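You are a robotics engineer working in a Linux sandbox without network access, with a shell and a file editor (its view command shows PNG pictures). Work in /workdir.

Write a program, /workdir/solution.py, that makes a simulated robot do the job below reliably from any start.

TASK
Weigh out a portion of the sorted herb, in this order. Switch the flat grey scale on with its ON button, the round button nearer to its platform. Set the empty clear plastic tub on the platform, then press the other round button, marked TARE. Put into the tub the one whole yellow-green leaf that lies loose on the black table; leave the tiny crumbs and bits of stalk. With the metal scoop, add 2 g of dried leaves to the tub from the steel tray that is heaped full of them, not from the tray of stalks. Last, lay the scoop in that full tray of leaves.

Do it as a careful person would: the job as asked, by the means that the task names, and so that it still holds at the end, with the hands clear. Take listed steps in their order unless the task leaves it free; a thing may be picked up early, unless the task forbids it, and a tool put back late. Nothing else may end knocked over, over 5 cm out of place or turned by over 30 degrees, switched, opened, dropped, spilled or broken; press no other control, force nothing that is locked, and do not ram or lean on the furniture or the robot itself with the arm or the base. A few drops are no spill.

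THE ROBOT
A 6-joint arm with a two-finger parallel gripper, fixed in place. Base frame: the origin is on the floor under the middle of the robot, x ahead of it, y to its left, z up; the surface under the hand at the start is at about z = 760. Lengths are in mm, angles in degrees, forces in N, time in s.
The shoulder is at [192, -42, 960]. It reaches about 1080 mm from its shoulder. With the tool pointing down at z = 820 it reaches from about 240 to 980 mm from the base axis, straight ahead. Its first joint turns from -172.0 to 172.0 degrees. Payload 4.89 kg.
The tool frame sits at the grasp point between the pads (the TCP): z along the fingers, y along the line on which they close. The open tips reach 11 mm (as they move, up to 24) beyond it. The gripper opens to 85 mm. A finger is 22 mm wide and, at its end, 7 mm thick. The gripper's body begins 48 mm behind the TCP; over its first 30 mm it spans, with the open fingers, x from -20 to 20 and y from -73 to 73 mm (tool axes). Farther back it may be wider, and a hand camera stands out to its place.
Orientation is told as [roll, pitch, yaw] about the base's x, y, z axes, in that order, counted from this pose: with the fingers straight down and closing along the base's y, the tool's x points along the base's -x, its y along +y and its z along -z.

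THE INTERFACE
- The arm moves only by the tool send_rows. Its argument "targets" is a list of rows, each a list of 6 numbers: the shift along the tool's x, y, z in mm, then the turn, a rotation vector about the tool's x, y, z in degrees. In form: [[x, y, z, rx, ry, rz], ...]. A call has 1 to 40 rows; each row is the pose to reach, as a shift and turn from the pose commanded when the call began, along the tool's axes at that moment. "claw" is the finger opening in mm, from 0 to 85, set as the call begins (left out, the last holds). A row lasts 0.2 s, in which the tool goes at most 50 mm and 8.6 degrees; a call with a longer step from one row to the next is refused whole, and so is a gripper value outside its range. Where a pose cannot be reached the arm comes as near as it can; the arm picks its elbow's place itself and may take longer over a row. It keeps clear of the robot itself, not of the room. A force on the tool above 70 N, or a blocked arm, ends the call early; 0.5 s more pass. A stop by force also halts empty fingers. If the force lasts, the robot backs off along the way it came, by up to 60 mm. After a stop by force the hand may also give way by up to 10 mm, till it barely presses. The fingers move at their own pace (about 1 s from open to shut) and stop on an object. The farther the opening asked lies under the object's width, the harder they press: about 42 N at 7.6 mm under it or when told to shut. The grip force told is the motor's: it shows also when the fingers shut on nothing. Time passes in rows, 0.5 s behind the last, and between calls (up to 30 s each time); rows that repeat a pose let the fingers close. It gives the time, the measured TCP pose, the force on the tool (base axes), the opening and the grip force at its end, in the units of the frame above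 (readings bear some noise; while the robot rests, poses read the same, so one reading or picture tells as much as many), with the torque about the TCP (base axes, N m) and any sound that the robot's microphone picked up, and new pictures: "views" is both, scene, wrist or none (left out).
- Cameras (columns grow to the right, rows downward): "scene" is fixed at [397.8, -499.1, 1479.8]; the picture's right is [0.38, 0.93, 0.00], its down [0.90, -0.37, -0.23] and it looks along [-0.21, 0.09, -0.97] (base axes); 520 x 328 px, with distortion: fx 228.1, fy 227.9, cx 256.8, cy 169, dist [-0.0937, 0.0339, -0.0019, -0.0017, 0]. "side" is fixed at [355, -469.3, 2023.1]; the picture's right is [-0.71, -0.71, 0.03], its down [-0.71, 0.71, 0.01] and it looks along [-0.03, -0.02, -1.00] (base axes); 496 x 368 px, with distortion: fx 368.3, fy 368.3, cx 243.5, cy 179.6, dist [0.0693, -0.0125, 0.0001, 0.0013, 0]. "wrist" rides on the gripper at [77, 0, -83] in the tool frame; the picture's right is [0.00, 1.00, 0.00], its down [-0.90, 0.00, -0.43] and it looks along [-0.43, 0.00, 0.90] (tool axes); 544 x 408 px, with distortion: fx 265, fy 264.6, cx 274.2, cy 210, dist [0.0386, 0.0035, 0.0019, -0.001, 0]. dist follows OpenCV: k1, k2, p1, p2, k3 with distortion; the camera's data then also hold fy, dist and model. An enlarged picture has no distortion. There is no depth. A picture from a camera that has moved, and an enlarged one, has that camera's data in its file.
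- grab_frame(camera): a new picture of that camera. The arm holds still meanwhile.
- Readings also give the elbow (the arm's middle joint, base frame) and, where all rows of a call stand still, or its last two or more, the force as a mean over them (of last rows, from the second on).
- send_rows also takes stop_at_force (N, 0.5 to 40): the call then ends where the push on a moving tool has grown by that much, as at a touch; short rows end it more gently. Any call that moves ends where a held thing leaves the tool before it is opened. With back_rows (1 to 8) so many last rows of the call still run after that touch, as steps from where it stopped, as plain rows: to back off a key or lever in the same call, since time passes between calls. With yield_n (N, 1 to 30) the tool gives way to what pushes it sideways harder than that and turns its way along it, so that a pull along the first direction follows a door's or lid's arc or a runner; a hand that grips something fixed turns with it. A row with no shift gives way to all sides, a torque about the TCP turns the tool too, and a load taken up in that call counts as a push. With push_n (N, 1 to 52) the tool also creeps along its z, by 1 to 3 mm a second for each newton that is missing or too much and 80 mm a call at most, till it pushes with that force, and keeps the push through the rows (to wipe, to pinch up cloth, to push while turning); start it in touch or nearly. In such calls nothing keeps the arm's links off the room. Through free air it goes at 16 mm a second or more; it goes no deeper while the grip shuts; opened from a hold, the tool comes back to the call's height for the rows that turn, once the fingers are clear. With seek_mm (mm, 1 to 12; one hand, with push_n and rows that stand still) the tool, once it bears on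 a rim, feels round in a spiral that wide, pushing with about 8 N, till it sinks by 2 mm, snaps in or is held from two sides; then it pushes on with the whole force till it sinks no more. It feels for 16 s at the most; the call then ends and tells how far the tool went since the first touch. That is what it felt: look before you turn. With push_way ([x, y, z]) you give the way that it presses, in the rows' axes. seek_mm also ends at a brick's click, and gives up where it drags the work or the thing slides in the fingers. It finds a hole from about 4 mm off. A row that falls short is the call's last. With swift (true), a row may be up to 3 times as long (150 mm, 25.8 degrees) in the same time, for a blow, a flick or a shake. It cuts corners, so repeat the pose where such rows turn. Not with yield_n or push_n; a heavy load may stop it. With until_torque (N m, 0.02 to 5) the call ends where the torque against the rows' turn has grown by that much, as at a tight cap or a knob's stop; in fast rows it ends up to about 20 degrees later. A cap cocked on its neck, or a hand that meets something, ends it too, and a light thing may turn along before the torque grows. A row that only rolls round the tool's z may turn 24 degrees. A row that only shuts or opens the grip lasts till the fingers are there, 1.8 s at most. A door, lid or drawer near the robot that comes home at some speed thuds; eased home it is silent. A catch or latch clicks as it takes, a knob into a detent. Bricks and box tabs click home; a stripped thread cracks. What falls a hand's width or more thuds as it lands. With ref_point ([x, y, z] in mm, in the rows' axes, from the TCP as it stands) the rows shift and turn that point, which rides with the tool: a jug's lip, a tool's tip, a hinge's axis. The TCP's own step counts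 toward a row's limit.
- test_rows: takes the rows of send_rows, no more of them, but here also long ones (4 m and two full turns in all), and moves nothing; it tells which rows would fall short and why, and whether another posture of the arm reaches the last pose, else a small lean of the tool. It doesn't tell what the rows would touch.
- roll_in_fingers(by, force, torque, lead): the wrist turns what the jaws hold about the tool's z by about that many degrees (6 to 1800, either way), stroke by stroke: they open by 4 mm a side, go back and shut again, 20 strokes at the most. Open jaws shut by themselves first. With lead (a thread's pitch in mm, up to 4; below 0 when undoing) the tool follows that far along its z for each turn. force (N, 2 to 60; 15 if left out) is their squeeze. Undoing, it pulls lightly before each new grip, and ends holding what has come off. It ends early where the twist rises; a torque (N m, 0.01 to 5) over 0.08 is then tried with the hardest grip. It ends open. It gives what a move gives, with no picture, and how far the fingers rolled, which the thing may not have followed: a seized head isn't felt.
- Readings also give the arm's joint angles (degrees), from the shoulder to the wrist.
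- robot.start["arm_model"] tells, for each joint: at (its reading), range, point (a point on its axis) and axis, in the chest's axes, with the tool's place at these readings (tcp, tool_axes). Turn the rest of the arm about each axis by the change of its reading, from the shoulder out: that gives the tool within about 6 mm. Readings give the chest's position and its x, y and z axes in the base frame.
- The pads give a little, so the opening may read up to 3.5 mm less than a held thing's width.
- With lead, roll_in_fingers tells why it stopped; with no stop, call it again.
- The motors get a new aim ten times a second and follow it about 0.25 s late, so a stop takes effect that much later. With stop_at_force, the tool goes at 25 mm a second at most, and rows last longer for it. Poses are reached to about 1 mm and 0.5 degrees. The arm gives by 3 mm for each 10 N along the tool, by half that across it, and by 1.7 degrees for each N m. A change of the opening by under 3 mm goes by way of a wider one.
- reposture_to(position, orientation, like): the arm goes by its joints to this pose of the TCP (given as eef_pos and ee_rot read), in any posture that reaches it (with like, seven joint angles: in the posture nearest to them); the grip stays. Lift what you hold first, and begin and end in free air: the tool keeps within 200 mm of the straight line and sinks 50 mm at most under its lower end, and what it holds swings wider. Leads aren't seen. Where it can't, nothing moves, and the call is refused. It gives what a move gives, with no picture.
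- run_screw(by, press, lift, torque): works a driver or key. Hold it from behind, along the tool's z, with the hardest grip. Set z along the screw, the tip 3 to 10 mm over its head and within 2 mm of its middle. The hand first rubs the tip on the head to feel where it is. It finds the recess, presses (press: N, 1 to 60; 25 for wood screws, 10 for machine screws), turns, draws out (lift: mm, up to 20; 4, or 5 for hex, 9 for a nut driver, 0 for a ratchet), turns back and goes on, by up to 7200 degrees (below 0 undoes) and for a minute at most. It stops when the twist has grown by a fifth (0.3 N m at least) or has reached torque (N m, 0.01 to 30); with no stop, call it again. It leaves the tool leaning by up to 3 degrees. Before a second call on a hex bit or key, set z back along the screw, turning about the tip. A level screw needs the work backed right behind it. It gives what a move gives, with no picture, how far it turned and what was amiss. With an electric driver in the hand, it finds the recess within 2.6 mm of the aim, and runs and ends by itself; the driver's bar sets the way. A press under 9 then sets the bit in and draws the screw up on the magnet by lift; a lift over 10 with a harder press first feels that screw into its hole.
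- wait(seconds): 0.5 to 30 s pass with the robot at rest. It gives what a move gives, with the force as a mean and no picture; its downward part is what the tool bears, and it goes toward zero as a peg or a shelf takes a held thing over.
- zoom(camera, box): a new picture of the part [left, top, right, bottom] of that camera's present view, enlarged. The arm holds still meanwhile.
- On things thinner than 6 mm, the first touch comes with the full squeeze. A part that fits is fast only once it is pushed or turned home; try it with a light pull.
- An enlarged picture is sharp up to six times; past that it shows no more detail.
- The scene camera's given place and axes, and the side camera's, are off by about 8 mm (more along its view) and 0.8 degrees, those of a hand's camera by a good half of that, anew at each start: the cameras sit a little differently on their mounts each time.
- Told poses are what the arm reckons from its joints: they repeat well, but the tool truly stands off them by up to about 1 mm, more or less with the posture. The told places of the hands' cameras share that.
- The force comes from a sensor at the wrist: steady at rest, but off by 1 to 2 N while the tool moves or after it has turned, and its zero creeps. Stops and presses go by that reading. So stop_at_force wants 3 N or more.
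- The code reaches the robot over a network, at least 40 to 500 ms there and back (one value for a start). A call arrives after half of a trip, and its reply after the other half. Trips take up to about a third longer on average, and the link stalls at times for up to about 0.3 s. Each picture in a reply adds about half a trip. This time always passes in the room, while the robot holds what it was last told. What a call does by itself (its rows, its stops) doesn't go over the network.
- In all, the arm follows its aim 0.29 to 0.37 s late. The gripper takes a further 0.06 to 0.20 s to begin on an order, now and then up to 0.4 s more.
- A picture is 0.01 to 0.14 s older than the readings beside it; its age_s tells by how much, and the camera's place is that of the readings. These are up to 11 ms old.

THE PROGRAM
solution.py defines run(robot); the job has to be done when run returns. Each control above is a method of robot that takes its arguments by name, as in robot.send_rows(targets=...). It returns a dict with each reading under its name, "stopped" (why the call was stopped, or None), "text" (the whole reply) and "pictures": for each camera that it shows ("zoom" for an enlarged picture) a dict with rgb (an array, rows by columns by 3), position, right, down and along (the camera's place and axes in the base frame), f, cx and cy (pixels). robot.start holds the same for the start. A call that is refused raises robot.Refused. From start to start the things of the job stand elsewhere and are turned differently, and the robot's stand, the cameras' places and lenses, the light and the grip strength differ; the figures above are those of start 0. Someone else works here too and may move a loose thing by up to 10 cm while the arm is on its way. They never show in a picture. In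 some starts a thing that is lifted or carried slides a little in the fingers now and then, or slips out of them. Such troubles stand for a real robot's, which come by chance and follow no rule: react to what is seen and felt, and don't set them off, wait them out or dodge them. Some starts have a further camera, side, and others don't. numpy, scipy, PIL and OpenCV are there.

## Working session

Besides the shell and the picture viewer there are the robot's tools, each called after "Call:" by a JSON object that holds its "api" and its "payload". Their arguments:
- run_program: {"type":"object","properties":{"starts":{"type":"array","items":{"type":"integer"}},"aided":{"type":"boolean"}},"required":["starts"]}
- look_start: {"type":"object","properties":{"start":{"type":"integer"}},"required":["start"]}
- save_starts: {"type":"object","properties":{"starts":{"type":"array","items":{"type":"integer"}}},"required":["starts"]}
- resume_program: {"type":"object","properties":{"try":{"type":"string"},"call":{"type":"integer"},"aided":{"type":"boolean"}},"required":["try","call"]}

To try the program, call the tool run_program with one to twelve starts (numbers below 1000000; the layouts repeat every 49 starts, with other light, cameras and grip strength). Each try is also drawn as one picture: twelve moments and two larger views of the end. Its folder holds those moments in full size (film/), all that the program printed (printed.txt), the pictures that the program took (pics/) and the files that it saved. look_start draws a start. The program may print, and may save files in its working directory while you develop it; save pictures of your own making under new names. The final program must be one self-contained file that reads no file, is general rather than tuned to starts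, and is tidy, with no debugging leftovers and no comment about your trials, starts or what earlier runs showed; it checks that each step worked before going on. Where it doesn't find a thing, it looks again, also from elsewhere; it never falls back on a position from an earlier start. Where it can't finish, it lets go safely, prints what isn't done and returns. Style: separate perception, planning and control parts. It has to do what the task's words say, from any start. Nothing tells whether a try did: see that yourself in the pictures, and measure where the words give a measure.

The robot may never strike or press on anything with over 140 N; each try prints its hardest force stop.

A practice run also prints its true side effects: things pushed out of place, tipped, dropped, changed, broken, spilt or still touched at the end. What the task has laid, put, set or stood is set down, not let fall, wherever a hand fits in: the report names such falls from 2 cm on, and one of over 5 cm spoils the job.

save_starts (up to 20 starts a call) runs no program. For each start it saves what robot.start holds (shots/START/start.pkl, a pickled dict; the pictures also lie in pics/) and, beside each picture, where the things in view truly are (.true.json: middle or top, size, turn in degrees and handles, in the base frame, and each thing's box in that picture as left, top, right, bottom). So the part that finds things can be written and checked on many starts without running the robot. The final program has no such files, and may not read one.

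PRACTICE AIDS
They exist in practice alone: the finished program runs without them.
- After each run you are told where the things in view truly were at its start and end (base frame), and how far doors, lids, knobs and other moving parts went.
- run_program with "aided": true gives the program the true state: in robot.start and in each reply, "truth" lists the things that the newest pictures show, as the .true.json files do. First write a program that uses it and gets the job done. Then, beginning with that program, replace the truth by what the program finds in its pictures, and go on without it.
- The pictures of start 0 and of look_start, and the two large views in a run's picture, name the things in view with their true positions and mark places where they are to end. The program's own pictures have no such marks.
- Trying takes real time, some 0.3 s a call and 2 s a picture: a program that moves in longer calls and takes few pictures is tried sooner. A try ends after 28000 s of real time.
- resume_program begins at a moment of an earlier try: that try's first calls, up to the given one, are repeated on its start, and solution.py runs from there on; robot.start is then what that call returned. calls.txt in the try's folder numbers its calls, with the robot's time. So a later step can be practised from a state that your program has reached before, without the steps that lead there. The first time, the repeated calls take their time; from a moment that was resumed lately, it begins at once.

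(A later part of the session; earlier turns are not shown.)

View /workdir/view/a.png

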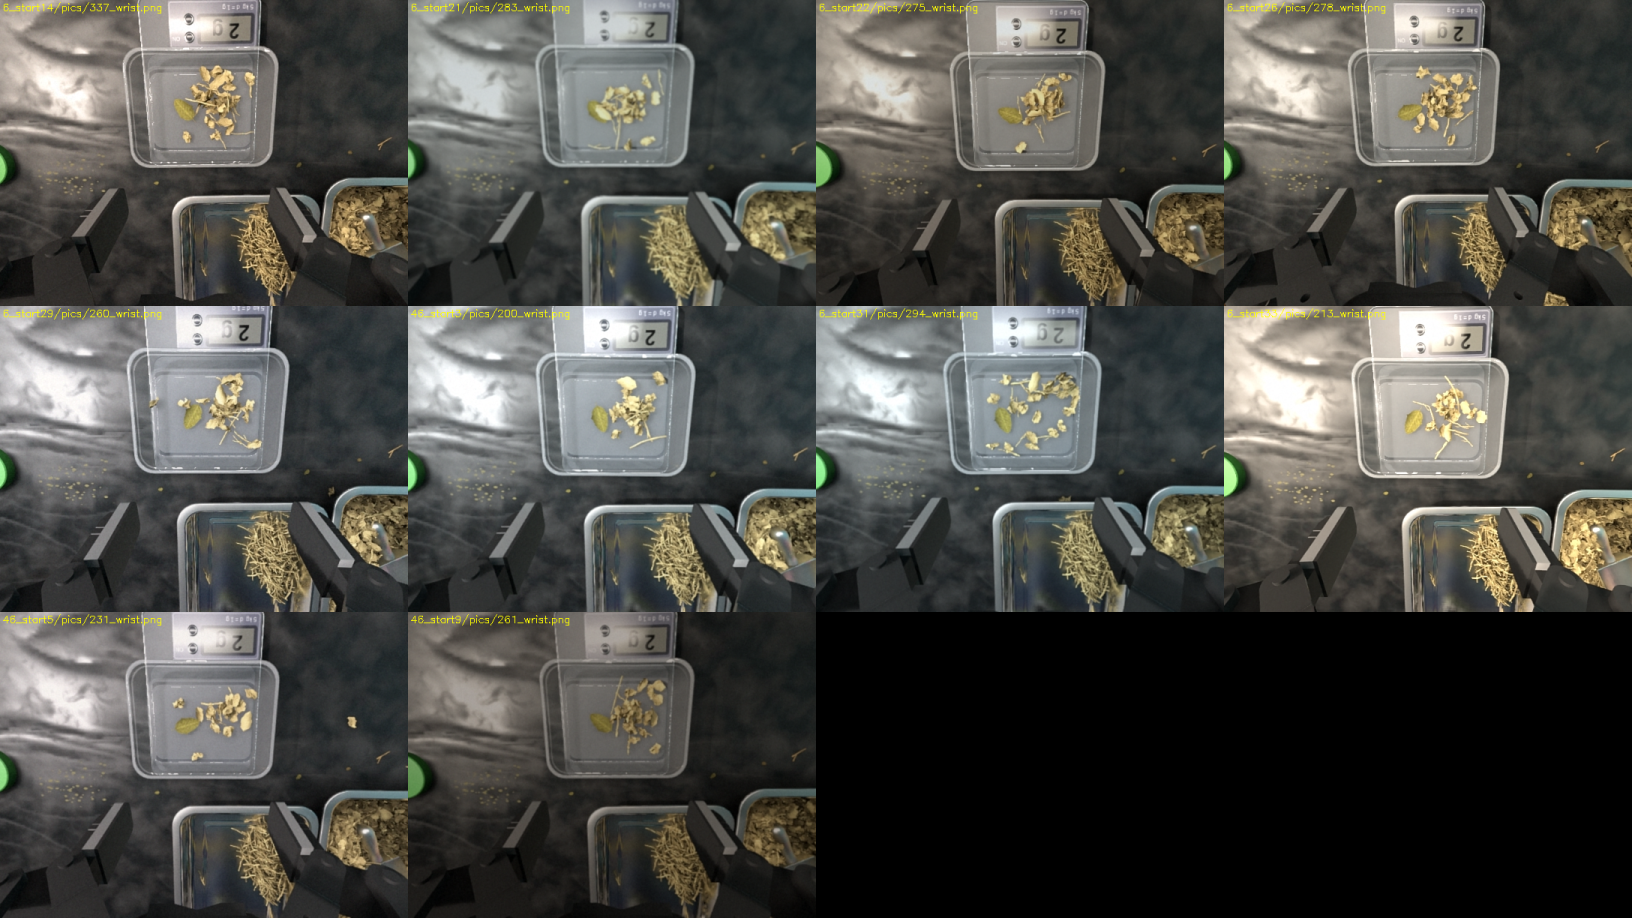

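```bash
cd /workdir && cat src/a_geometry.py src/b_vision.py
```

```text
"""Weighs out 2 g of dried herb: scale on, tub on it, tare, one leaf, scooped leaves, scoop into the tray.

Lengths are in mm, angles in degrees, forces in N and masses in g, all in the robot's base frame.
"""
from contextlib import suppress
from dataclasses import dataclass, replace
from itertools import product
from typing import NamedTuple

import cv2
import numpy as np
from scipy import fft
from scipy.spatial.transform import Rotation

# ======================================================================================================
# Geometry
# ======================================================================================================

TABLE_Z = 760.0
UP = np.array([0.0, 0.0, 1.0])
TOOL_DOWN = np.diag([-1.0, 1.0, -1.0])
LENS_IN_TOOL = np.array([77.0, 0.0, -83.0])


def turn(axes, degrees):
    return Rotation.from_euler(axes, degrees, degrees=True).as_matrix()


def angle_between(axes, other):
    return float(np.degrees(np.arccos(np.clip((np.trace(axes.T @ other) - 1) / 2, -1, 1))))


def wrap(angle, period=360.0):
    return (angle + period / 2) % period - period / 2


def toward(heading):
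    return np.array([np.cos(np.radians(heading)), np.sin(np.radians(heading)), 0.0])


def heading_of(vector):
    return float(np.degrees(np.arctan2(vector[1], vector[0])))


def tool_axes(heading, lean=0.0, roll=0.0):
    """Tool pointing down with its camera side toward `heading`; `lean` swings the fingertips that way."""
    return turn("z", heading + 180) @ TOOL_DOWN @ turn("y", lean) @ turn("x", roll)


def finger_reach(opening):
    """How far the fingertips stand out beyond the grasp point."""
    return 25 - 13 * (opening / 85) ** 2


class Pose(NamedTuple):
    position: np.ndarray
    axes: np.ndarray

    def at(self, local):
        return np.asarray(local, float) @ self.axes.T + self.position

    def __matmul__(self, inner):
        return Pose(self.at(inner.position), self.axes @ inner.axes)

    @property
    def inverse(self):
        return Pose(-self.position @ self.axes, self.axes.T)

    def shifted(self, offset):
        return Pose(self.position + offset, self.axes)


def pose_of(reply):
    return Pose(np.array(reply["eef_pos"], float), turn("xyz", reply["ee_rot"]) @ TOOL_DOWN)


@dataclass
class Place:
    """Where a thing lies, and how well it matched its model there."""
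    x: float
    y: float
    z: float = TABLE_Z
    yaw: float = 0.0
    pitch: float = 0.0
    roll: float = 0.0
    score: float = 0.0

    @classmethod
    def of(cls, pose):
        return cls(*pose.position, *Rotation.from_matrix(pose.axes).as_euler("ZYX", degrees=True))

    @property
    def origin(self):
        return np.array([self.x, self.y, self.z])

    @property
    def pose(self):
        return Pose(self.origin, turn("ZYX", [self.yaw, self.pitch, self.roll]))

    def at(self, local):
        return self.pose.at(local)

    def local(self, point):
        return self.pose.inverse.at(point)

    def distance(self, other):
        return float(np.hypot(self.x - other.x, self.y - other.y))

    def turned_like(self, other):
        """The same place of a thing that looks alike from both ends, with the yaw nearer to the other's."""
        if abs(wrap(self.yaw - other.yaw)) <= 90:
            return self
        return replace(self, yaw=wrap(self.yaw + 180), pitch=-self.pitch, roll=-self.roll)


# ======================================================================================================
# Perception: cameras and outline matching
# ======================================================================================================

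class View:
    """One picture and the camera that took it. `tool` and `opening` are given for the hand's camera."""

    def __init__(self, picture, tool=None, opening=85.0, mount=np.zeros(6)):
        self.rgb = np.ascontiguousarray(picture["rgb"], np.uint8)
        self.size = np.array(self.rgb.shape[1::-1])
        self.focal = np.array([picture["f"], picture.get("fy", picture["f"])], float)
        self.middle = np.array([picture["cx"], picture["cy"]], float)
        self.dist = np.array(picture.get("dist", np.zeros(5)), float)
        self.told_origin = np.array(picture["position"], float)
        self.told_axes = Rotation.from_matrix(
            np.column_stack([picture["right"], picture["down"], picture["along"]])).as_matrix()
        self.tool = tool
        self.remount(mount)
        self.blur = max(1.0, self.focal[0] / 700)
        self.shade = cv2.GaussianBlur(np.log(self.rgb.mean(axis=2, dtype=np.float32) + 25), (0, 0), 0.6 * self.blur)
        self.clear = np.ones(self.shade.shape, np.uint8)
        if tool is not None:
            for part in finger_hulls(opening):
                self.hide(tool.at(part))

    def remount(self, mount):
        """Corrects the told camera by a shift (mm) and a turn (degrees) along its own axes."""
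        self.origin = self.told_origin + self.told_axes @ mount[:3]
        self.axes = self.told_axes @ cv2.Rodrigues(np.radians(mount[3:]))[0]

    def hide(self, points):
        """Leaves out the part of the picture that a convex body covers."""
        corners = np.clip(self.project(points), -3000, 3000).astype(np.int32)
        cv2.fillConvexPoly(self.clear, cv2.convexHull(corners), 0)

    def dim_plants(self, grey):
        """Makes leaves look as dark as the table, so that steel stands out against them."""
        red, green, blue = np.moveaxis(cv2.medianBlur(self.rgb, 3) / np.float32(grey), -1, 0)
        steel = (blue - 2 * (np.minimum(red, green) - blue).clip(0)).clip(0) * np.float32(grey[2])
        self.shade = cv2.GaussianBlur(np.log(steel + 40), (0, 0), 0.6 * self.blur)
        return self

    def project(self, points):
        local = (np.asarray(points, float) - self.origin) @ self.axes
        flat = local[..., :2] / np.maximum(local[..., 2:], 1e-3)
        if self.dist.any():
            x, y = flat[..., 0], flat[..., 1]
            square = np.minimum(x * x + y * y, 2.5)
            k1, k2, p1, p2, _ = self.dist
            radial = 1 + k1 * square + k2 * square ** 2
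            x, y = np.clip(x, -2, 2), np.clip(y, -2, 2)
            flat = flat * radial[..., None] + np.stack([2 * p1 * x * y + p2 * (square + 2 * x * x),
                                                        p1 * (square + 2 * y * y) + 2 * p2 * x * y], -1)
        return self.middle + self.focal * flat

    def sample(self, image, pixels, blend=cv2.INTER_LINEAR):
        grid = np.atleast_2d(np.clip(pixels, -1e4, 1e4)).astype(np.float32)
        found = cv2.remap(image, grid.reshape(-1, grid.shape[-2], 2), None, blend, borderMode=cv2.BORDER_REPLICATE)
        return found.reshape(np.shape(pixels)[:-1] + image.shape[2:])

    def shows(self, pixels):
        inside = np.all((pixels > 2) & (pixels < self.size - 3), axis=-1)
        return inside & (self.sample(self.clear, pixels, cv2.INTER_NEAREST) > 0)

    def on_table(self):
        """The spot of the table that lies in the middle of the picture's free part."""
        ray = self.axes @ [0, 0 if self.tool is None else -0.2, 1]
        return Place(*(self.origin + ray * (TABLE_Z - self.origin[2]) / min(ray[2], -0.3))[:2])

    def mm_per_pixel(self, point):
        return float(np.linalg.norm(point - self.origin) / self.focal[0])

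    def flatten(self, image, points):
        """The image at a grid of points in space, and where that is in sight."""
        pixels = self.project(points)
        step = np.linalg.norm(points[0, 1] - points[0, 0]) / self.mm_per_pixel(points.mean(axis=(0, 1)))
        if step > 1.3:
            image = cv2.GaussianBlur(image, (0, 0), 0.4 * step)
        return self.sample(image, pixels), self.shows(pixels)


def box_corners(x, y, z):
    return np.array(np.meshgrid(x, y, z), float).reshape(3, -1).T


def finger_hulls(opening):
    """Convex bodies in the tool frame that hold the two fingers and their links."""
    half, tip = opening / 2, finger_reach(opening)
    for side in (-1, 1):
        yield np.vstack([box_corners((-12, 13), (side * (half - 2), side * (half + 11)), (tip,)),
                         box_corners((-12, 13), (side * (half - 2), side * (half + 18)), (tip - 22, tip - 45))])
        yield np.vstack([box_corners((-14, 14), (side * half, side * (half + 32)), (tip - 42,)),
                         box_corners((-18, 18), (side * (half - 15), side * 70), (-62,))])


def grid_on(place, x, y, step, height):
    """Points on a level plane of a thing's own frame; rows run along its y, columns along its x."""
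    xs, ys = np.meshgrid(np.arange(x[0], x[1] + step / 2, step), np.arange(y[0], y[1] + step / 2, step))
    return place.at(np.stack([xs, ys, np.full_like(xs, height)], -1))


@dataclass
class Outline:
    """Points on a thing's edges, the outward direction at each, and which side is brighter (0: either)."""
    points: np.ndarray
    outward: np.ndarray
    along: np.ndarray
    inner_brighter: np.ndarray

    @classmethod
    def through(cls, corners, inner_brighter=0, spacing=4.0):
        """An open line through the corners, which has the inside on its left as seen from above."""
        corners = np.asarray(corners, float)
        way = np.r_[0, np.cumsum(np.linalg.norm(np.diff(corners, axis=0), axis=1))]
        ends = np.linspace(0, way[-1], max(2, int(round(way[-1] / spacing)) + 1))
        line = np.column_stack([np.interp(ends, way, column) for column in corners.T])
        along = np.diff(line, axis=0)
        along /= np.linalg.norm(along, axis=1, keepdims=True)
        return cls((line[1:] + line[:-1]) / 2, np.cross(along, UP), along, np.full(len(along), float(inner_brighter)))

    @classmethod
    def rounded(cls, x, y, radius, height, inner_brighter=0, spacing=4.0):
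        corners = []
        for quarter, (cx, cy) in enumerate([(x[1] - radius, y[1] - radius), (x[0] + radius, y[1] - radius),
                                            (x[0] + radius, y[0] + radius), (x[1] - radius, y[0] + radius)]):
            corners += [[cx, cy, height] + radius * toward(90 * quarter + angle) for angle in range(0, 91, 10)]
        return cls.through(corners + corners[:1], inner_brighter, spacing)

    def __add__(self, other):
        return Outline(*(np.concatenate(pair) for pair in zip(vars(self).values(), vars(other).values())))

    def part(self, chosen):
        return Outline(*(values[chosen] for values in vars(self).values()))

    def placed(self, pose):
        return Outline(pose.at(self.points), self.outward @ pose.axes.T, self.along @ pose.axes.T, self.inner_brighter)


def edge_field(view, points):
    """Per grid point: the direction of the edge there and its doubled angle, both fading for weak edges."""
    shade, seen = view.flatten(view.shade, points)
    gx, gy = (cv2.Sobel(shade, cv2.CV_32F, *order, scale=0.125) for order in ((1, 0), (0, 1)))
    size = np.sqrt(gx * gx + gy * gy + 0.03 ** 2)
    seen = cv2.erode(seen.astype(np.uint8), np.ones((3, 3), np.uint8))
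    gx, gy = gx / size * seen, gy / size * seen
    return np.dstack([gx, gy, gx * gx - gy * gy, 2 * gx * gy])


def search(views, outline, near, reach, headings, step, count):
    """The places within `reach` of `near`, and as high and tilted, where an outline best matches the views."""
    outline = outline.placed(replace(near, x=0, y=0, z=0, yaw=0).pose)
    levels = np.round(outline.points[:, 2] / 15)
    radius = int(np.linalg.norm(outline.points[:, :2], axis=1).max() / step) + 2
    cells = int(reach / step)
    side = cv2.getOptimalDFTSize(2 * (cells + radius) + 1)
    span = np.array([-cells - radius, side - 1 - cells - radius]) * step
    spectra = {}
    for level in np.unique(levels):
        points = grid_on(Place(*near.origin), span, span, step, outline.points[levels == level, 2].mean())
        spectra[level] = fft.rfft2(np.mean([edge_field(view, points) for view in views], axis=0), axes=(0, 1))
    best = np.full((2 * cells + 1,) * 2, -np.inf)
    best_heading = np.zeros_like(best)
    for heading in headings:
        turned, total = outline.placed(Pose(np.zeros(3), turn("z", heading))), 0
        nx, ny = (turned.outward[:, :2] / np.linalg.norm(turned.outward[:, :2], axis=1, keepdims=True)).T
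        either = turned.inner_brighter == 0
        weights = np.column_stack([-nx * turned.inner_brighter, -ny * turned.inner_brighter,
                                   (nx * nx - ny * ny) * either, 2 * nx * ny * either])
        column, row = np.round(turned.points[:, :2] / step).astype(int).T + radius
        for level, spectrum in spectra.items():
            stencil, chosen = np.zeros((side, side, 4), np.float32), levels == level
            np.add.at(stencil, (row[chosen], column[chosen]), weights[chosen])
            total = total + (spectrum * fft.rfft2(stencil, axes=(0, 1)).conj()).sum(axis=2)
        match = fft.irfft2(total, (side, side))[:len(best), :len(best)] / len(levels)
        best_heading[match > best] = heading
        best = np.maximum(best, match)
    places = []
    for _ in range(count):
        row, column = np.unravel_index(np.argmax(best), best.shape)
        places.append(replace(near, x=near.x + (column - cells) * step, y=near.y + (row - cells) * step,
                              yaw=best_heading[row, column]))
        cv2.circle(best, (int(column), int(row)), int(20 / step), -1.0, -1)
    return places


def nearest_edges(view, outline, reach):
    """For each outline point in sight: the nearest fitting edge, its normal in the picture and its strength."""
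    pixels = view.project(outline.points)
    along = view.project(outline.points + outline.along) - pixels
    along /= np.linalg.norm(along, axis=1, keepdims=True) + 1e-9
    normals = along[:, ::-1] * [1, -1]
    outward = np.sum((view.project(outline.points + outline.outward) - pixels) * normals, axis=1)
    normals *= np.where(outward < 0, -1, 1)[:, None]
    unit = view.blur
    reach = max(reach / view.mm_per_pixel(outline.points.mean(axis=0)), 1.2 * unit)
    offsets = np.arange(-np.ceil(2 * reach / unit) - 2, np.ceil(2 * reach / unit) + 3) * unit / 2
    line = pixels[:, None] + offsets[:, None] * normals[:, None]
    strips = [view.sample(view.shade, line + side * unit * along[:, None]) for side in (-1.5, 0, 1.5)]
    profile = np.mean(strips, axis=0)
    fall = profile[:, :-2] - profile[:, 2:]
    slant = np.abs(strips[0] - strips[2])[:, 1:-1] / 3
    fall = np.where(outline.inner_brighter[:, None] == 0, np.abs(fall), fall * outline.inner_brighter[:, None])
    before, peak, after = fall[:, :-2], fall[:, 1:-1], fall[:, 2:]
    strength = np.clip(peak - slant[:, 1:-1], 0, None) * (peak >= before) * (peak >= after)
    strength /= strength + 0.02
    best = np.argmax(strength * np.exp(-0.5 * (offsets[2:-2] / reach) ** 2), axis=1)
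    pick = np.arange(len(best)), best
    nudge = (after - before)[pick] / (2 * (2 * peak - before - after)[pick] + 1e-9)
    found = offsets[2:-2][best] + np.clip(nudge, -0.5, 0.5) * unit / 2
    seen = view.shows(pixels) & view.shows(line[:, 0]) & view.shows(line[:, -1])
    return pixels + found[:, None] * normals, normals, strength[pick] * seen, seen


def fit(views, shape, guess, slack, reaches=(8, 5, 3, 2, 1.5)):
    """Adjusts numbers until the outline shape(numbers) lies on the views' edges; `slack` is their leeway."""
    guess, numbers = np.array(guess, float), np.array(guess, float)
    for reach in reaches:
        outline = shape(numbers)
        edges = [nearest_edges(view, outline, reach) for view in views]
        softness = [max(0.35 * reach / view.mm_per_pixel(outline.points.mean(axis=0)), 0.5 * view.blur)
                    for view in views]
        strength = np.concatenate([edge[2] for edge in edges])

        def misses(trial):
            points = shape(trial).points
            return np.concatenate([np.sum((view.project(points) - edge[0]) * edge[1], axis=1) / soft
                                   for view, edge, soft in zip(views, edges, softness)])

        miss = misses(numbers)
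        slopes = np.column_stack([(misses(numbers + 0.01 * step) - miss) / 0.01 for step in np.diag(slack)])
        drift, change = (numbers - guess) / slack, np.zeros(len(guess))
        for _ in range(4):
            weights = 0.2 * strength / (1 + (miss + slopes @ change) ** 2)
            change = -np.linalg.solve(slopes.T @ (slopes * weights[:, None]) + np.eye(len(guess)),
                                      slopes.T @ (weights * miss) + drift)
        numbers = numbers + change * slack
    shape(numbers)
    return numbers


def agreement(views, outline):
    """How well an outline lies on the views' edges, from 0 to 1; less where under half of it is in sight."""
    total = shown = 0.0
    for view in views:
        edges, _, strength, seen = nearest_edges(view, outline, 1.5)
        miss = np.linalg.norm(edges - view.project(outline.points), axis=1)
        leeway = max(0.8 * view.blur, 1.0 / view.mm_per_pixel(outline.points.mean(axis=0)))
        total += np.sum(strength * np.exp(-0.5 * (miss / leeway) ** 2))
        shown += seen.sum()
    return float(total / max(shown, 0.5 * len(outline.points)))


def refine(views, outline, place, reaches=(8, 5, 3, 2, 1.5), **leeway):
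    """Fits a thing's x, y and yaw to the views, and also its z, pitch or roll where they are given leeway."""
    leeway = dict(x=10.0, y=10.0, yaw=8.0) | leeway

    def moved(numbers):
        return replace(place, **dict(zip(leeway, map(float, numbers))))

    found = moved(fit(views, lambda numbers: outline.placed(moved(numbers).pose),
                      [getattr(place, name) for name in leeway], np.array(list(leeway.values())), reaches))
    return replace(found, score=agreement(views, outline.placed(found.pose)))


def best_first(places):
    return sorted(places, key=lambda place: -place.score)


def locate(views, outline, near, reach, headings, step=3.0, count=4):
    """Searches for an outline and refines the best matches."""
    rough = search(views, outline, near, reach, headings, step, count)
    return best_first(refine(views, outline, place) for place in rough)
```

```bash
cd /workdir && cat src/c_things.py
```

```text
# ======================================================================================================
# Perception: the things of the job
# ======================================================================================================

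# The scale's frame: origin on the table under the middle of the platform, x away from the display.
PLATFORM_HEIGHT = 21.0
ON_BUTTON, TARE_BUTTON = np.array([-98.0, -15.0, 19.0]), np.array([-119.0, -15.0, 19.0])
DISPLAY_MIDDLE = np.array([-108.0, 35.0, 18.0])
DISPLAY = (Outline.rounded((-126.2, -89.7), (-3.3, 74.2), 1, 18.2, -1, spacing=3)
           + Outline.rounded((-122.7, -93.4), (1.2, 69.5), 1, 18.3, 1, spacing=3)
           + Outline.rounded((-141.7, -84.7), (-41.7, 77.7), 1, 18, spacing=3))
SCALE = (DISPLAY + Outline.rounded((-148.3, 85), (-82.7, 82.7), 12, 16.3)
         + Outline.rounded((-77.2, 76), (-73.8, 73.8), 13, PLATFORM_HEIGHT))

# The tub's frame has y along its length, a tray's frame has x along its length.
TUB_HALF, TUB_HEIGHT = np.array([73.6, 93.6]), 44.7
TUB = (Outline.rounded((-73.6, 73.6), (-93.6, 93.6), 24, TUB_HEIGHT, 1)
       + Outline.rounded((-69.3, 69.3), (-89.2, 89.2), 20, TUB_HEIGHT, -1)
       + Outline.rounded((-57.9, 57.9), (-77.7, 77.7), 14, 1.2, -1, spacing=6)
       + Outline.rounded((-54, 54), (-73.8, 73.8), 12, 1.2, 1, spacing=6))
TRAY = (Outline.rounded((-160, 160), (-113, 113), 32, 44, 1, spacing=6)
        + Outline.rounded((-147, 147), (-100, 100), 20, 44, 0, spacing=6))

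# The scoop's frame: origin in the middle of the back plate's top edge, x toward the lip, z out of the bowl.
SCOOP_LIP = np.array([102.0, 0.0, -19.7])
SCOOP_NECK = np.array([-30.0, 0.0, -5.7])
SCOOP_DEPTH, RESTING_ROLL = 27.5, 12.8
SCOOP_RIM = np.array([[0, -30, 0]] + [[59.5 + 42.5 * np.cos(a) ** 0.72, 30 * np.sin(a), -19.7 * np.cos(a) ** 0.86]
                                      for a in np.radians(np.linspace(-89.9, 89.9, 25))] + [[0, 30, 0]])
HANDLE_SIDE = np.array([[-4, 6.5, -5.7], [-16, 6, -5.7], [-30, 7.5, -5.7], [-44, 10, -5.7], [-54, 10.3, -5.7],
                        [-62, 7.5, -5.7], [-66, 2.5, -5.7]])
SCOOP_POINTS = np.vstack([SCOOP_RIM, HANDLE_SIDE - [0, 0, 11],
                          box_corners(range(0, 81, 10), (-10, 0, 10), (1 - SCOOP_DEPTH,))])
RIM = Outline.through(SCOOP_RIM, spacing=3)
HANDLE = Outline.through(np.vstack([HANDLE_SIDE, HANDLE_SIDE[::-1] * [1, -1, 1]]))
BOWL = RIM + Outline.through([[0, 30, 0], [0, -30, 0]], spacing=2.5)
SCOOP = BOWL + HANDLE
UPTURNED_SCOOP = RIM + HANDLE + Outline.through(
    [[0, 30 * np.cos(a), -SCOOP_DEPTH * np.sin(a)] for a in np.radians(range(15, 166, 15))], spacing=3)
SCOOP_ON_TABLE = replace(SCOOP, inner_brighter=np.ones(len(SCOOP.points)))

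LEAF_LENGTH, LEAF_WIDTH = 44.0, 26.0


def accepted(places, least):
    places = best_first(places)
    return places[0] if places and places[0].score >= least else None


def find_scale(view, near, reach):
    return accepted(locate([view], SCALE, near, reach, range(0, 360, 6), step=5, count=3), 0.42)


def find_display(view, scale):
    """The scale's place as its display alone shows it, within a few mm of the known one."""
    rough, = search([view], DISPLAY, scale, 9, [scale.yaw], 1.0, 1)
    return accepted([refine([view], DISPLAY, place, (3, 2, 1.5)) for place in (rough, scale)], 0.5)


def display_in_place(view, scale):
    seen = find_display(view, scale)
    return bool(seen) and np.linalg.norm(seen.at(DISPLAY_MIDDLE) - scale.at(DISPLAY_MIDDLE)) < 5


def calibrate(views, scale):
    """The hand camera's true seat on its mount and the scale's place, from views of the scale."""
    def shape(numbers):
        for view in views:
            view.remount(numbers[3:])
        return SCALE.placed(Place(numbers[0], numbers[1], yaw=numbers[2]).pose)

    numbers = fit(views, shape, np.r_[scale.x, scale.y, scale.yaw, np.zeros(6)],
                  np.array([15, 15, 3, 4, 4, 7, 0.5, 0.5, 0.5]), (14, 10, 7, 5, 3, 2, 1.5, 1.5))
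    poorest = min(agreement([view], shape(numbers)) for view in views)
    return numbers[3:], Place(numbers[0], numbers[1], yaw=numbers[2], score=poorest)


def find_tub(view, near, reach):
    """The tub, standing on the table, on the platform or aslant between the two."""
    level = [place for height in (0, PLATFORM_HEIGHT)
             for place in locate([view], TUB, Place(near.x, near.y, TABLE_Z + height), reach, range(0, 180, 5))]
    best = best_first(level)[0]
    aslant = [refine([view], TUB, replace(best, z=TABLE_Z + 14, pitch=pitch, roll=roll), z=8, pitch=6, roll=6)
              for pitch, roll in ((0, 0), (11, 0), (-11, 0), (0, 10), (0, -10))]
    tub = accepted([best] + [replace(place, score=place.score - 0.08) for place in aslant], 0.48)
    return tub and tub.turned_like(near)


def find_scoop(view, near, reach, taken):
    """The scoop, lying on its bowl on the table; `taken` tells the spots where other things stand."""
    near = Place(near.x, near.y, TABLE_Z + SCOOP_DEPTH)
    rough = search([view], SCOOP_ON_TABLE, near, reach, range(0, 360, 6), 3, 6)
    return accepted([refine([view], SCOOP_ON_TABLE, replace(place, roll=roll), roll=6.0) for place in rough
                     if not taken(place.at([30, 0, 0])) for roll in (RESTING_ROLL, -RESTING_ROLL)], 0.48)


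def agreement_by_parts(views, outline, pose, least):
    """Scores all parts of the scoop's outline together, so that two straight edges do not pass for a scoop."""
    x, y, _ = outline.points.T
    side, handle = (x > 1) & (x < 70), x < -1
    parts = (x >= 70, np.abs(x) <= 1, side & (y > 0), side & (y < 0), handle & (y > 0), handle & (y <= 0))
    scores = np.array([agreement(views, outline.part(part).placed(pose)) for part in parts if part.any()])
    return float(np.exp(np.log(scores + least).mean()) - least)


def is_upturned(scoop):
    return abs(wrap(scoop.roll)) > 90


def scoop_outline(scoop):
    return UPTURNED_SCOOP if is_upturned(scoop) else SCOOP


def fit_scoop(views, guess):
    place = refine(views, scoop_outline(guess), guess, z=12, pitch=12, roll=15)
    sunk = place.at(SCOOP_POINTS)[:, 2].min() < TABLE_Z - 7
    return replace(place, score=0.0 if sunk else agreement_by_parts(views, scoop_outline(guess), place.pose, 0.05))


def find_fallen_scoop(views, near, reach):
    """The likeliest pose of the scoop, also on other things or upside down, from views from several sides."""
    def both_ways_up(places):
        return [fit_scoop(views, replace(place, roll=roll)) for place in places for roll in (0, 180)]

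    levels = ((8, 3), (28, 3), (48, 3), (68, 3), (45, 22), (62, 22), (80, 22), (30, -15), (50, -15))
    fits = both_ways_up([near] + [
        place for (height, pitch), outline in product(levels, (SCOOP, SCOOP_ON_TABLE))
        for place in search(views, outline, Place(near.x, near.y, TABLE_Z + height, pitch=pitch), reach,
                            range(0, 360, 6), 3, 2)])
    best = best_first(fits)[0]
    fits += both_ways_up(Place(*best.at([along, 0, 0]) + UP * up, best.yaw, best.pitch + tilt)
                         for along, up, tilt in product((-6, 6), (-7, 7), (-7, 7)))
    return accepted(fits, 0.36)


def lies_flat(scoop):
    """Whether the scoop rests on its bowl on the bare table."""
    return abs(scoop.z - TABLE_Z - SCOOP_DEPTH) < 6 and abs(scoop.pitch) < 7 and abs(wrap(scoop.roll)) < 26


def scoop_in_hand(view, hold):
    """The scoop's pose in the tool frame, where it may have slid from `hold`; None if it is not made out.

    A tilt looks much like a slide along the scoop's length, so it is taken only where it matches clearly better.
    """
    def slid(numbers):
        return Pose(hold.axes @ numbers[:3], cv2.Rodrigues(hold.axes @ np.radians(numbers[3:]))[0]) @ hold

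    def shape(numbers):
        return BOWL.placed(view.tool @ slid(numbers))

    fits = []
    for ahead, down, tilt in product(range(-5, 31, 5), (0, 5), (0, 10, -10, -20)):
        slack = np.array([4, 1.5, 2, 6, 3 if tilt else 0.3, 2])
        found = slid(fit([view], shape, [ahead, 0, -down, 0, tilt, 0], slack, (4, 2.5, 1.5, 1)))
        fits.append((agreement_by_parts([view], BOWL, view.tool @ found, 0.15) - 0.04 * bool(tilt), found))
    score, found = max(fits, key=lambda entry: entry[0])
    return found if score > 0.35 else None


def platform_colour(views, scale):
    """The grey of the scale's platform, against which other colours are judged."""
    points = grid_on(scale, (-55, 55), (-55, 55), 5, PLATFORM_HEIGHT)
    colours = [np.median(view.sample(view.rgb, view.project(points)), axis=(0, 1)) for view in views]
    return sorted(colours, key=sum)[(len(colours) - 1) // 2]


def plant_mask(rgb, grey, least=0.2):
    """Where a picture is yellow-green to tan."""
    red, green, blue = np.moveaxis(rgb.astype(np.float32) / grey.astype(np.float32), -1, 0)
    lesser, redness = np.minimum(red, green), np.log((red + 0.05) / (green + 0.05))
    return ((lesser - blue) / (lesser + 0.1) > least) & (redness > -0.1) & (redness < 0.45)


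def find_leaf(view, near, reach, grey):
    """The whole leaf that lies by itself; its yaw runs along its length."""
    step = float(np.clip(view.mm_per_pixel(near.origin), 0.8, 1.5))
    points = grid_on(Place(*near.origin), (-reach, reach), (-reach, reach), step, 4)
    rgb, seen = view.flatten(view.rgb, points)
    mask = (plant_mask(rgb, grey, 0.24) & seen).astype(np.uint8)
    solid = cv2.morphologyEx(mask, cv2.MORPH_OPEN, cv2.getStructuringElement(cv2.MORPH_ELLIPSE, (5, 5)))
    count, labels, stats, _ = cv2.connectedComponentsWithStats(solid)
    leaves = []
    for label in range(1, count):
        if not 350 < stats[label, cv2.CC_STAT_AREA] * step ** 2 < 1100:
            continue
        blob = points[labels == label][:, :2]
        spread, ways = np.linalg.eigh(np.cov(blob.T))
        width, length = 4 * np.sqrt(spread)
        leaf = Place(*blob.mean(axis=0), near.z, heading_of(ways[:, 1]))
        ring = view.project(leaf.at([toward(a) * [32, 25, 0] + UP * 4 for a in range(0, 360, 10)]))
        crowded = np.mean(plant_mask(view.sample(view.rgb, ring), grey, 0.24))
        leaf.score = float(np.exp(-((length - 38) / 9) ** 2 - ((width - 23) / 7) ** 2 - (crowded / 0.25) ** 2))
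        leaves.append(leaf.turned_like(near))
    return accepted(leaves, 0.55)


def find_trays(view, grey):
    """The steel trays in a view, fullest first; a tray's score is the share of its floor under herb."""
    trays = []
    for tray in locate([view], TRAY, view.on_table(), 400, range(0, 180, 4), step=4, count=6):
        if tray.score > 0.45 and all(tray.distance(other) > 200 for other in trays):
            rgb, seen = view.flatten(view.rgb, grid_on(tray, (-120, 120), (-75, 75), 4, 22))
            trays.append(replace(tray, score=(plant_mask(rgb, grey) & seen).sum() / max(seen.sum(), seen.size / 2)))
    return best_first(trays)


def has_moved(view, outline, place):
    """Whether an outline matches clearly better some way off its known place."""
    stayed = refine([view], outline, place, (4, 3, 2, 1.5), x=3, y=3, yaw=2)
    other = locate([view], outline, place, 130, place.yaw + np.arange(-30, 31, 5), count=2)[0]
    return other.distance(place) > 12 and other.score > stayed.score + 0.08


def herb_in_tub(view, tub, grey):
    """The points of the tub's floor that lie under leaves, one for each square mm."""
    points = grid_on(tub, (-62, 62), (-82, 82), 1.0, 5)
    rgb, seen = view.flatten(view.rgb, points)
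    return points[plant_mask(rgb, grey) & seen]


def load_mask(views, hold, grey):
    """Leaves on the held scoop: they keep their place in pictures between which the hand has moved."""
    first = views[0]
    margin = np.vstack([SCOOP_RIM, SCOOP_RIM[1:-1] * [1.2, 1.5, 1], SCOOP_RIM[1:-1] * [1.2, 1.5, 0]])
    region = np.zeros(first.shade.shape, np.uint8)
    cv2.fillConvexPoly(region, cv2.convexHull(first.project((first.tool @ hold).at(margin)).astype(np.int32)), 1)
    mask = region > 0
    for view in views:
        mask &= plant_mask(cv2.GaussianBlur(view.rgb, (0, 0), 0.8), grey, 0.22)
    for view in views[1:]:
        change = first.shade - view.shade
        change -= cv2.GaussianBlur(change, (0, 0), 3)
        detail = first.shade + view.shade
        detail -= cv2.GaussianBlur(detail, (0, 0), 3)
        mask &= cv2.GaussianBlur(change ** 2, (0, 0), 2.5) < 0.2 * cv2.GaussianBlur(detail ** 2, (0, 0), 2.5)
    return cv2.morphologyEx(mask.astype(np.uint8), cv2.MORPH_OPEN, np.ones((2, 2), np.uint8))


def load_area(views, hold, grey):
    """The area, in square mm, of the leaves that the held scoop carries."""
    bowl = (views[0].tool @ hold).at([60, 0, -15])
    depth = (bowl - views[0].origin) @ views[0].axes[:, 2]
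    return float(load_mask(views, hold, grey).sum() * (depth / views[0].focal[0]) ** 2)


DIGIT_ROWS = """
    ...+++... ...+##... ...+++... ..++#++.. .....++.. .+######. ...+#++.. .###++++. ..++#++.. ..+###+..
    ..#####.. ..+###... .+#####+. .+#####+. ....+##.. .###++++. ..#####+. .#######. .+##+###. .###+##+.
    .+#+.+#+. .#####... .##...##. .##...##. ...+###.. .##...... .+#+.+##. ......##. .##...##. .##...##.
    .##...##. .#+.##... ......##. ......##. ...#++#.. .##...... .##...... .....+#+. .##...##. +##...+#.
    .##...##. ....##... ......##. .....+##. ..+#.+#.. .##+##+.. +##.+++.. .....##.. .+#+.+##. +##...+#+
    .##...##. ....##... .....##+. ...+##+.. .+#..+#.. .#######. +######+. ....+#... ..#####.. .##+.+##.
    .##...##. ....##... ....##+.. ...+###+. .#+..+#.. .++...##+ +##+.+##. ....##... .+#+++#+. .+#####+.
    .##...##. ....##... ...##.... ......##. +#+..##+. ......+#+ +##...##+ ...+#+... +##...##+ ..+++.++.
    .##...##. ....##... ..##..... .+....##+ +#######+ ......+#+ .##...##+ ...##.... +#+...+#+ ......#+.
    .+#+.+#+. ....##... .##+..... +##...##+ .....##+. +##...##+ .##+..##. ..+##.... +##...##+ .##..+#+.
    ..#####.. .#######+ +#######. .#######. .....+#+. .#######. .+#####+. ..+#+.... .###+###. .+#####+.
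    ...+++... .#######+ .+++++++. ..+###+.. ......+.. ..+###+.. ...+#++.. ..+++.... ..++#++.. ..+###+..
"""
DIGITS = [cv2.resize(np.float32([[".+#".index(dot) for dot in row] for row in DIGIT_ROWS.split()[digit::10]]),
                     None, fx=4, fy=4, interpolation=cv2.INTER_LINEAR) for digit in range(10)]
BLANK = "blank"


def read_display(view, scale):
    """The grams on the scale's display, BLANK if it is switched off, None if it cannot be read."""
    scale = find_display(view, scale)
    if scale is None:
        return None
    step, pitch = 0.4, 14.2
    across, down = np.meshgrid(np.arange(69, 2, -step), np.arange(-93.4, -122, -step))
    points = scale.at(np.stack([down, across, np.full_like(down, 18.3)], -1))
    shade, seen = view.flatten(view.shade, points)
    if not seen.all():
        return None
    ink = cv2.morphologyEx(shade, cv2.MORPH_BLACKHAT, cv2.getStructuringElement(cv2.MORPH_ELLIPSE, (19, 19)))
    readings = []
    for count in (1, 2):
        number, worst = 0, 1.0
        for place in range(count):
            column = int(round((69 - 46.8 + (place - (count - 1) / 2) * pitch) / step))
            cell = ink[1:60, column - 23:column + 23]
            matches = [cv2.matchTemplate(cell, digit, cv2.TM_CCOEFF_NORMED).max() for digit in DIGITS]
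            number, worst = 10 * number + int(np.argmax(matches)), min(worst, max(matches))
        readings.append((worst, number))
    match, number = max(readings)
    if match > 0.78:
        return number
    glare = np.mean(view.flatten(view.rgb, points)[0].min(axis=2) > 235)
    return BLANK if np.percentile(ink[8:52, 45:150], 90) < 0.05 and glare < 0.05 else None
```

```bash
cd /workdir && for r in 14 26; do echo == $r; sed -n '/> add_leaf/,/> add_herb/p' runs/046_start$r/log.txt | grep -v "no:\|seek\|read_display" | cut -c1-150; done; echo == 31; sed -n '/pour = 3/,/> lay_scoop/p' runs/046_start31/log.txt | cut -c1-150; for r in 22 29 9; do echo == $r; grep -B4 -A6 MISHAP runs/046_start$r/log.txt | cut -c1-140; done
```

```text
== 14
82s #57 > add_leaf
96s #65 p29   find_leaf = None
98s #67 p30   find_leaf = P(448,-258,0 y4 p-0 r-0 s0.90)
101s #69 p31   find_leaf = P(446,-258,0 y6 p-0 r-0 s0.99)
101s #69 > close_in leaf
106s #72 p32   find_leaf = P(445,-259,0 y6 p-0 r-0 s0.99)
109s #73 p33   find_leaf = P(445,-260,0 y6 p-0 r-0 s1.00)
112s #74 p34   find_leaf = P(444,-260,0 y8 p-0 r-0 s0.99)
112s #74 p34   close_in = [Grasp(Pose[444.1, -259.6, 786.9][-180.0, 0.0, -172.2] c4),P(444,-260,0 y8 p-0 r-0 s0.99)]
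   stop: stopped in row 5: the force on the tool changed by as much as was asked; the commanded pos [444.9, -260.1, 781.6] [0.3, 0.2, 0.6]
116s #77 p34   grip = 25.70
   stop: stopped in row 4: the held thing left the tool; the commanded pose is now the measured one [434.7, -284.7, 860.1] [-0.8, -0.7, -0.6]
MISHAP what the fingers held slipped out of them
120s #79 > let_go
121s #80 p34   grip = 32.80
122s #81 > place_tub
125s #83 p35   find_tub = P(305,-587,21 y-46 p-0 r-0 s0.77)
132s #88 p38   find_leaf = P(473,-353,0 y-9 p-0 r-0 s0.86)
132s #88 > close_in leaf
137s #91 p39   find_leaf = P(473,-354,0 y-7 p-0 r-0 s0.86)
140s #92 p40   find_leaf = P(473,-354,0 y-7 p-0 r-0 s0.85)
143s #93 p41   find_leaf = P(473,-354,0 y-5 p-0 r-0 s0.90)
143s #93 p41   close_in = [Grasp(Pose[472.9, -353.6, 786.9][180.0, 0.0, 175.2] c3),P(473,-354,0 y-5 p-0 r-0 s0.90)]
   stop: stopped in row 5: the force on the tool changed by as much as was asked; the commanded pos [473.6, -352.8, 781.5] [-0.6, 0.0, 0.3]
147s #96 p41   grip = 20.30
MISHAP the fingers did not get a good hold of the leaf
147s #96 > let_go
149s #97 p41   grip = 33.90
151s #98 > place_tub
154s #100 p42   find_tub = P(305,-587,21 y-46 p-0 r-0 s0.78)
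162s #105 p45   find_leaf = P(473,-352,0 y-7 p-0 r-0 s0.94)
162s #105 > close_in leaf
166s #108 p46   find_leaf = P(473,-352,0 y-7 p-0 r-0 s0.86)
170s #109 p47   find_leaf = P(473,-353,0 y-8 p-0 r-0 s0.84)
172s #110 p48   find_leaf = P(471,-351,0 y2 p-0 r-0 s0.88)
172s #110 p48   close_in = [Grasp(Pose[470.6, -351.2, 786.9][-180.0, 0.0, 170.1] c15),P(471,-351,0 y2 p-0 r-0 s0.88)]
   stop: stopped in row 5: the force on the tool changed by as much as was asked; the commanded pos [473.0, -352.0, 781.6] [-0.1, -0.1, 0.0]
177s #113 p48   grip = 20.30
MISHAP the fingers did not get a good hold of the leaf
177s #113 > let_go
178s #114 p48   grip = 33.90
180s #115 > place_tub
184s #117 p49   find_tub = P(306,-587,21 y-46 p-0 r-0 s0.77)
192s #122 p52   find_leaf = P(473,-352,0 y-10 p-0 r-0 s0.94)
192s #122 > close_in leaf
197s #125 p53   find_leaf = P(473,-352,0 y-12 p-0 r-0 s0.98)
200s #126 p54   find_leaf = P(473,-352,0 y-16 p-0 r-0 s0.99)
203s #127 p55   find_leaf = P(473,-352,0 y-17 p-0 r-0 s1.00)
203s #127 p55   close_in = [Grasp(Pose[472.7, -352.2, 784.8][180.0, 0.0, 72.9] c46),P(473,-352,0 y-17 p-0 r-0 s1.00)]
   stop: stopped in row 6: the force on the tool changed by as much as was asked; the commanded pos [471.4, -352.1, 778.1] [-0.4, 0.2, 0.5]
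207s #130 p55   grip = 41.70
209s #131 p55   grip = 27.30
   stop: stopped in row 4: the held thing left the tool; the commanded pose is now the measured one [471.6, -351.8, 795.5] [-0.3, -0.2, 0.6]
MISHAP what the fingers held slipped out of them
210s #132 > let_go
212s #133 p55   grip = 32.80
214s #134 > place_tub
216s #136 p56   find_tub = P(305,-588,21 y-46 p-0 r-0 s0.76)
223s #141 p59   find_leaf = P(458,-344,0 y-7 p-0 r-0 s0.97)
223s #141 > close_in leaf
228s #144 p60   find_leaf = P(457,-343,0 y-11 p-0 r-0 s0.95)
231s #145 p61   find_leaf = P(457,-343,0 y-12 p-0 r-0 s0.98)
234s #146 p62   find_leaf = P(457,-343,0 y-15 p-0 r-0 s0.99)
234s #146 p62   close_in = [Grasp(Pose[457.2, -343.5, 784.8][180.0, 0.0, 83.4] c62),P(457,-343,0 y-15 p-0 r-0 s0.99)]
   stop: stopped in row 6: the force on the tool changed by as much as was asked; the commanded pos [457.2, -343.5, 778.1] [-0.3, -0.1, 0.7]
239s #149 p62   grip = 43.30
240s #150 p62   grip = 43.30
   stop: stopped in row 5: the force on the tool changed by as much as was asked; the commanded pos [289.3, -602.8, 805.8] [0.0, -0.3, 0.6]
251s #154 p62   grip = 53.00
252s #155 > place_tub
255s #158 p63   find_tub = P(306,-587,21 y-46 p-0 r-0 s0.76)
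259s #161 > add_herb
== 26
101s #58 > add_leaf
116s #66 p29   find_leaf = None
119s #68 p30   find_leaf = P(350,-462,0 y-56 p-0 r-0 s0.83)
122s #70 p31   find_leaf = P(348,-466,0 y-56 p-0 r-0 s0.98)
122s #70 > close_in leaf
128s #73 p32   find_leaf = P(347,-464,0 y-55 p-0 r-0 s0.94)
132s #74 p33   find_leaf = P(346,-464,0 y-57 p-0 r-0 s0.93)
135s #75 p34   find_leaf = P(345,-464,0 y-58 p-0 r-0 s0.94)
135s #75 p34   close_in = [Grasp(Pose[345.7, -463.8, 786.1][180.0, 8.0, 39.8] c80),P(345,-464,0 y-58 p-0 r-0 s0.94)]
   stop: stopped in row 6: the force on the tool changed by as much as was asked; the commanded pos [346.5, -464.5, 779.5] [-0.2, 0.3, 0.2]
140s #78 p34   grip = 41.20
   stop: stopped in row 2: the held thing left the tool; the commanded pose is now the measured one [346.9, -464.4, 786.7] [0.0, 0.2, 1.3]
MISHAP what the fingers held slipped out of them
142s #79 grip raised Mishap('what the fingers held slipped out of them')
142s #79 > let_go
144s #80 p34   grip = 32.80
146s #81 > place_tub
150s #83 p35   find_tub = P(305,-587,21 y-44 p-0 r-0 s0.75)
158s #88 p38   find_leaf = P(344,-469,0 y-56 p-0 r-0 s0.97)
158s #88 > close_in leaf
165s #91 p39   find_leaf = P(343,-468,0 y-56 p-0 r-0 s0.97)
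168s #92 p40   find_leaf = P(342,-468,0 y-57 p-0 r-0 s0.96)
171s #93 p41   find_leaf = P(342,-468,0 y-60 p-0 r-0 s0.94)
171s #93 p41   close_in = [Grasp(Pose[342.1, -467.7, 788.2][180.0, 8.0, 49.9] c149),P(342,-468,0 y-60 p-0 r-0 s0.94)]
   stop: stopped in row 6: the force on the tool changed by as much as was asked; the commanded pos [343.1, -468.3, 780.5] [0.0, 0.2, 0.7]
178s #96 p41   grip = 27.50
   stop: stopped in row 4: the held thing left the tool; the commanded pose is now the measured one [350.0, -452.9, 794.8] [0.3, 0.7, 0.2]
MISHAP what the fingers held slipped out of them
179s #97 > let_go
181s #98 p41   grip = 36.40
183s #99 > place_tub
187s #101 p42   find_tub = P(305,-588,21 y-44 p-0 r-0 s0.74)
195s #106 p45   find_leaf = P(345,-472,0 y-92 p-0 r-0 s0.99)
195s #106 > close_in leaf
201s #109 p46   find_leaf = P(343,-472,0 y-92 p-0 r-0 s0.99)
204s #110 p47   find_leaf = P(343,-471,0 y-93 p-0 r-0 s1.00)
207s #111 p48   find_leaf = P(343,-470,0 y-93 p-0 r-0 s1.00)
207s #111 p48   close_in = [Grasp(Pose[344.8, -462.4, 788.2][180.0, 8.0, 74.7] c85),P(343,-470,0 y-93 p-0 r-0 s1.00)]
   stop: stopped in row 5: the force on the tool changed by as much as was asked; the commanded pos [344.1, -463.0, 783.3] [-0.2, 0.0, 0.5]
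212s #114 p48   grip = 20.30
MISHAP the fingers did not get a good hold of the leaf
212s #114 > let_go
214s #115 p48   grip = 34.00
216s #116 > place_tub
220s #118 p49   find_tub = P(305,-588,21 y-44 p-0 r-0 s0.75)
228s #123 p52   find_leaf = P(340,-474,0 y-82 p-0 r-0 s1.00)
228s #123 > close_in leaf
234s #126 p53   find_leaf = P(339,-473,0 y-87 p-0 r-0 s0.99)
238s #127 p54   find_leaf = P(338,-473,0 y-89 p-0 r-0 s0.99)
241s #128 p55   find_leaf = P(337,-473,0 y-89 p-0 r-0 s0.98)
241s #128 p55   close_in = [Grasp(Pose[339.7, -469.2, 788.2][180.0, 8.0, 50.7] c199),P(337,-473,0 y-89 p-0 r-0 s0.98)]
   stop: stopped in row 6: the force on the tool changed by as much as was asked; the commanded pos [340.4, -469.8, 782.0] [0.0, 0.1, 0.1]
246s #131 p55   grip = 20.00
MISHAP the fingers did not get a good hold of the leaf
246s #131 > let_go
248s #132 p55   grip = 34.00
251s #133 > place_tub
254s #135 p56   find_tub = P(305,-587,21 y-44 p-0 r-0 s0.76)
263s #140 p59   find_leaf = P(345,-467,0 y-115 p-0 r-0 s0.98)
263s #140 > close_in leaf
270s #143 p60   find_leaf = P(348,-465,0 y-105 p-0 r-0 s0.62)
275s #146 p61   find_leaf = P(345,-467,0 y-114 p-0 r-0 s0.98)
281s #149 p62   find_leaf = P(344,-465,0 y-114 p-0 r-0 s0.99)
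285s #150 p63   find_leaf = P(343,-466,0 y-114 p-0 r-0 s0.98)
288s #151 p64   find_leaf = P(343,-466,0 y-114 p-0 r-0 s0.95)
288s #151 p64   close_in = [Grasp(Pose[342.9, -465.4, 788.2][180.0, 8.0, 66.1] c68),P(343,-466,0 y-114 p-0 r-0 s0.95)]
   stop: stopped in row 5: the force on the tool changed by as much as was asked; the commanded pos [343.9, -466.3, 783.3] [-0.5, 0.0, 0.6]
293s #154 p64   grip = 25.60
   stop: stopped in row 5: the force on the tool changed by as much as was asked; the commanded pos [289.6, -603.9, 810.4] [-0.1, -0.2, 0.4]
303s #158 p64   grip = 35.60
305s #159 > place_tub
309s #162 p65   find_tub = P(305,-588,21 y-44 p-0 r-0 s0.74)
313s #165 > add_herb
== 31
371s #170 p75   pour = 3
371s #170 > weigh
371s #170 > let_go
   stop: stopped in row 10: the force on the tool changed by as much as was asked; the commanded po [481.1, -413.3, 791.3] [0.0, -0.1, -0.7]
382s #173 p75   grip = 74.50
384s #174 > place_tub
384s #174 > seek tub
388s #176 p76   find_tub = P(303,-662,21 y-45 p-0 r-0 s0.68)
388s #176 p76   seek = P(303,-662,21 y-45 p-0 r-0 s0.68)
392s #179 p78   read_display = 3
392s #179 p78   weigh = 3
392s #179 > take_back
   stop: stopped in row 7: the force on the tool changed by as much as was asked; the commanded pos [311.8, -638.5, 808.4] [0.1, 1.0, 1.6]
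406s #188 p80   grip = 0.00
413s #191 p80   grip = 29.90
415s #192 > weigh
415s #192 > let_go
417s #193 p80   grip = 43.90
417s #193 > place_tub
417s #193 > seek tub
420s #195 p81   find_tub = P(303,-662,21 y-45 p-0 r-0 s0.65)
420s #195 p81   seek = P(303,-662,21 y-45 p-0 r-0 s0.65)
424s #198 p83   read_display = 2
424s #198 p83   weigh = 2
424s #198 > lay_scoop
== 22
163s #92 p41   grip = 59.50
168s #94 p42   scoop_in_hand = Pose[-18.3, 1.5, -13.5][-178.9, -41.9, -1.6]
SEAT 0.25 roll 1 lean 42 yaw -2 x 23 z 2 | true centre [ 17.  -2. -13.] handle [-34.  -1. -10.] slope -3 tilt 0
   stop: stopped in row 11: the held thing left the tool; the commanded pose is now the measured on [675.6, 23.7, 864.0] [0.0, -1.4, 0.5]
MISHAP what the fingers held slipped out of them
172s #95 load_scoop raised Mishap('what the fingers held slipped out of them')
172s #95 > let_go
174s #96 p43   grip = 30.10
175s #97 > weigh
175s #97 > study_scoop
184s #106 p49   find_fallen_scoop = P(588,29,27 y88 p-1 r-13 s0.65)
== 29
233s #129 p55   grip = 59.80
236s #131 p56   scoop_in_hand = Pose[-16.5, -0.9, -12.8][-178.4, -42.0, 0.4]
SEAT 0.18 roll 2 lean 42 yaw 0 x 21 z 2 | true centre [ 17.  -1. -13.] handle [-34.   0. -11.] slope -2 tilt 0
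   stop: stopped in row 11: the held thing left the tool; the commanded pose is now the measured on [491.4, -381.0, 861.9] [1.1, 0.5, -1.0]
MISHAP what the fingers held slipped out of them
239s #132 load_scoop raised Mishap('what the fingers held slipped out of them')
239s #132 > let_go
241s #133 p57   grip = 29.90
242s #134 > weigh
242s #134 > study_scoop
251s #143 p63   find_fallen_scoop = P(407,-278,27 y31 p-1 r-13 s0.65)
== 9
169s #118 p42   follow_scoop = P(550,-167,28 y312 p0 r11 s0.73)
169s #118 p42   close_in = [Grasp(Pose[565.6, -185.2, 794.4][170.1, -0.0, 132.2] c195),P(550,-167,28 y312 p0 r11 s0.73)]
172s #119 p42   grip = 59.50
   stop: stopped in row 15: the held thing left the tool; the commanded pose is now the measured on [452.8, -377.6, 819.5] [-0.7, -2.1, 1.7]
MISHAP what the fingers held slipped out of them
178s #121 > let_go
180s #122 p43   grip = 30.10
182s #123 > study_scoop
190s #132 p49   find_fallen_scoop = P(431,-386,26 y40 p-2 r11 s0.66)
204s #141 p55   find_fallen_scoop = P(431,-386,25 y40 p-2 r11 s0.68)
204s #141 p55   study_scoop = P(431,-386,25 y40 p-2 r11 s0.68)
```

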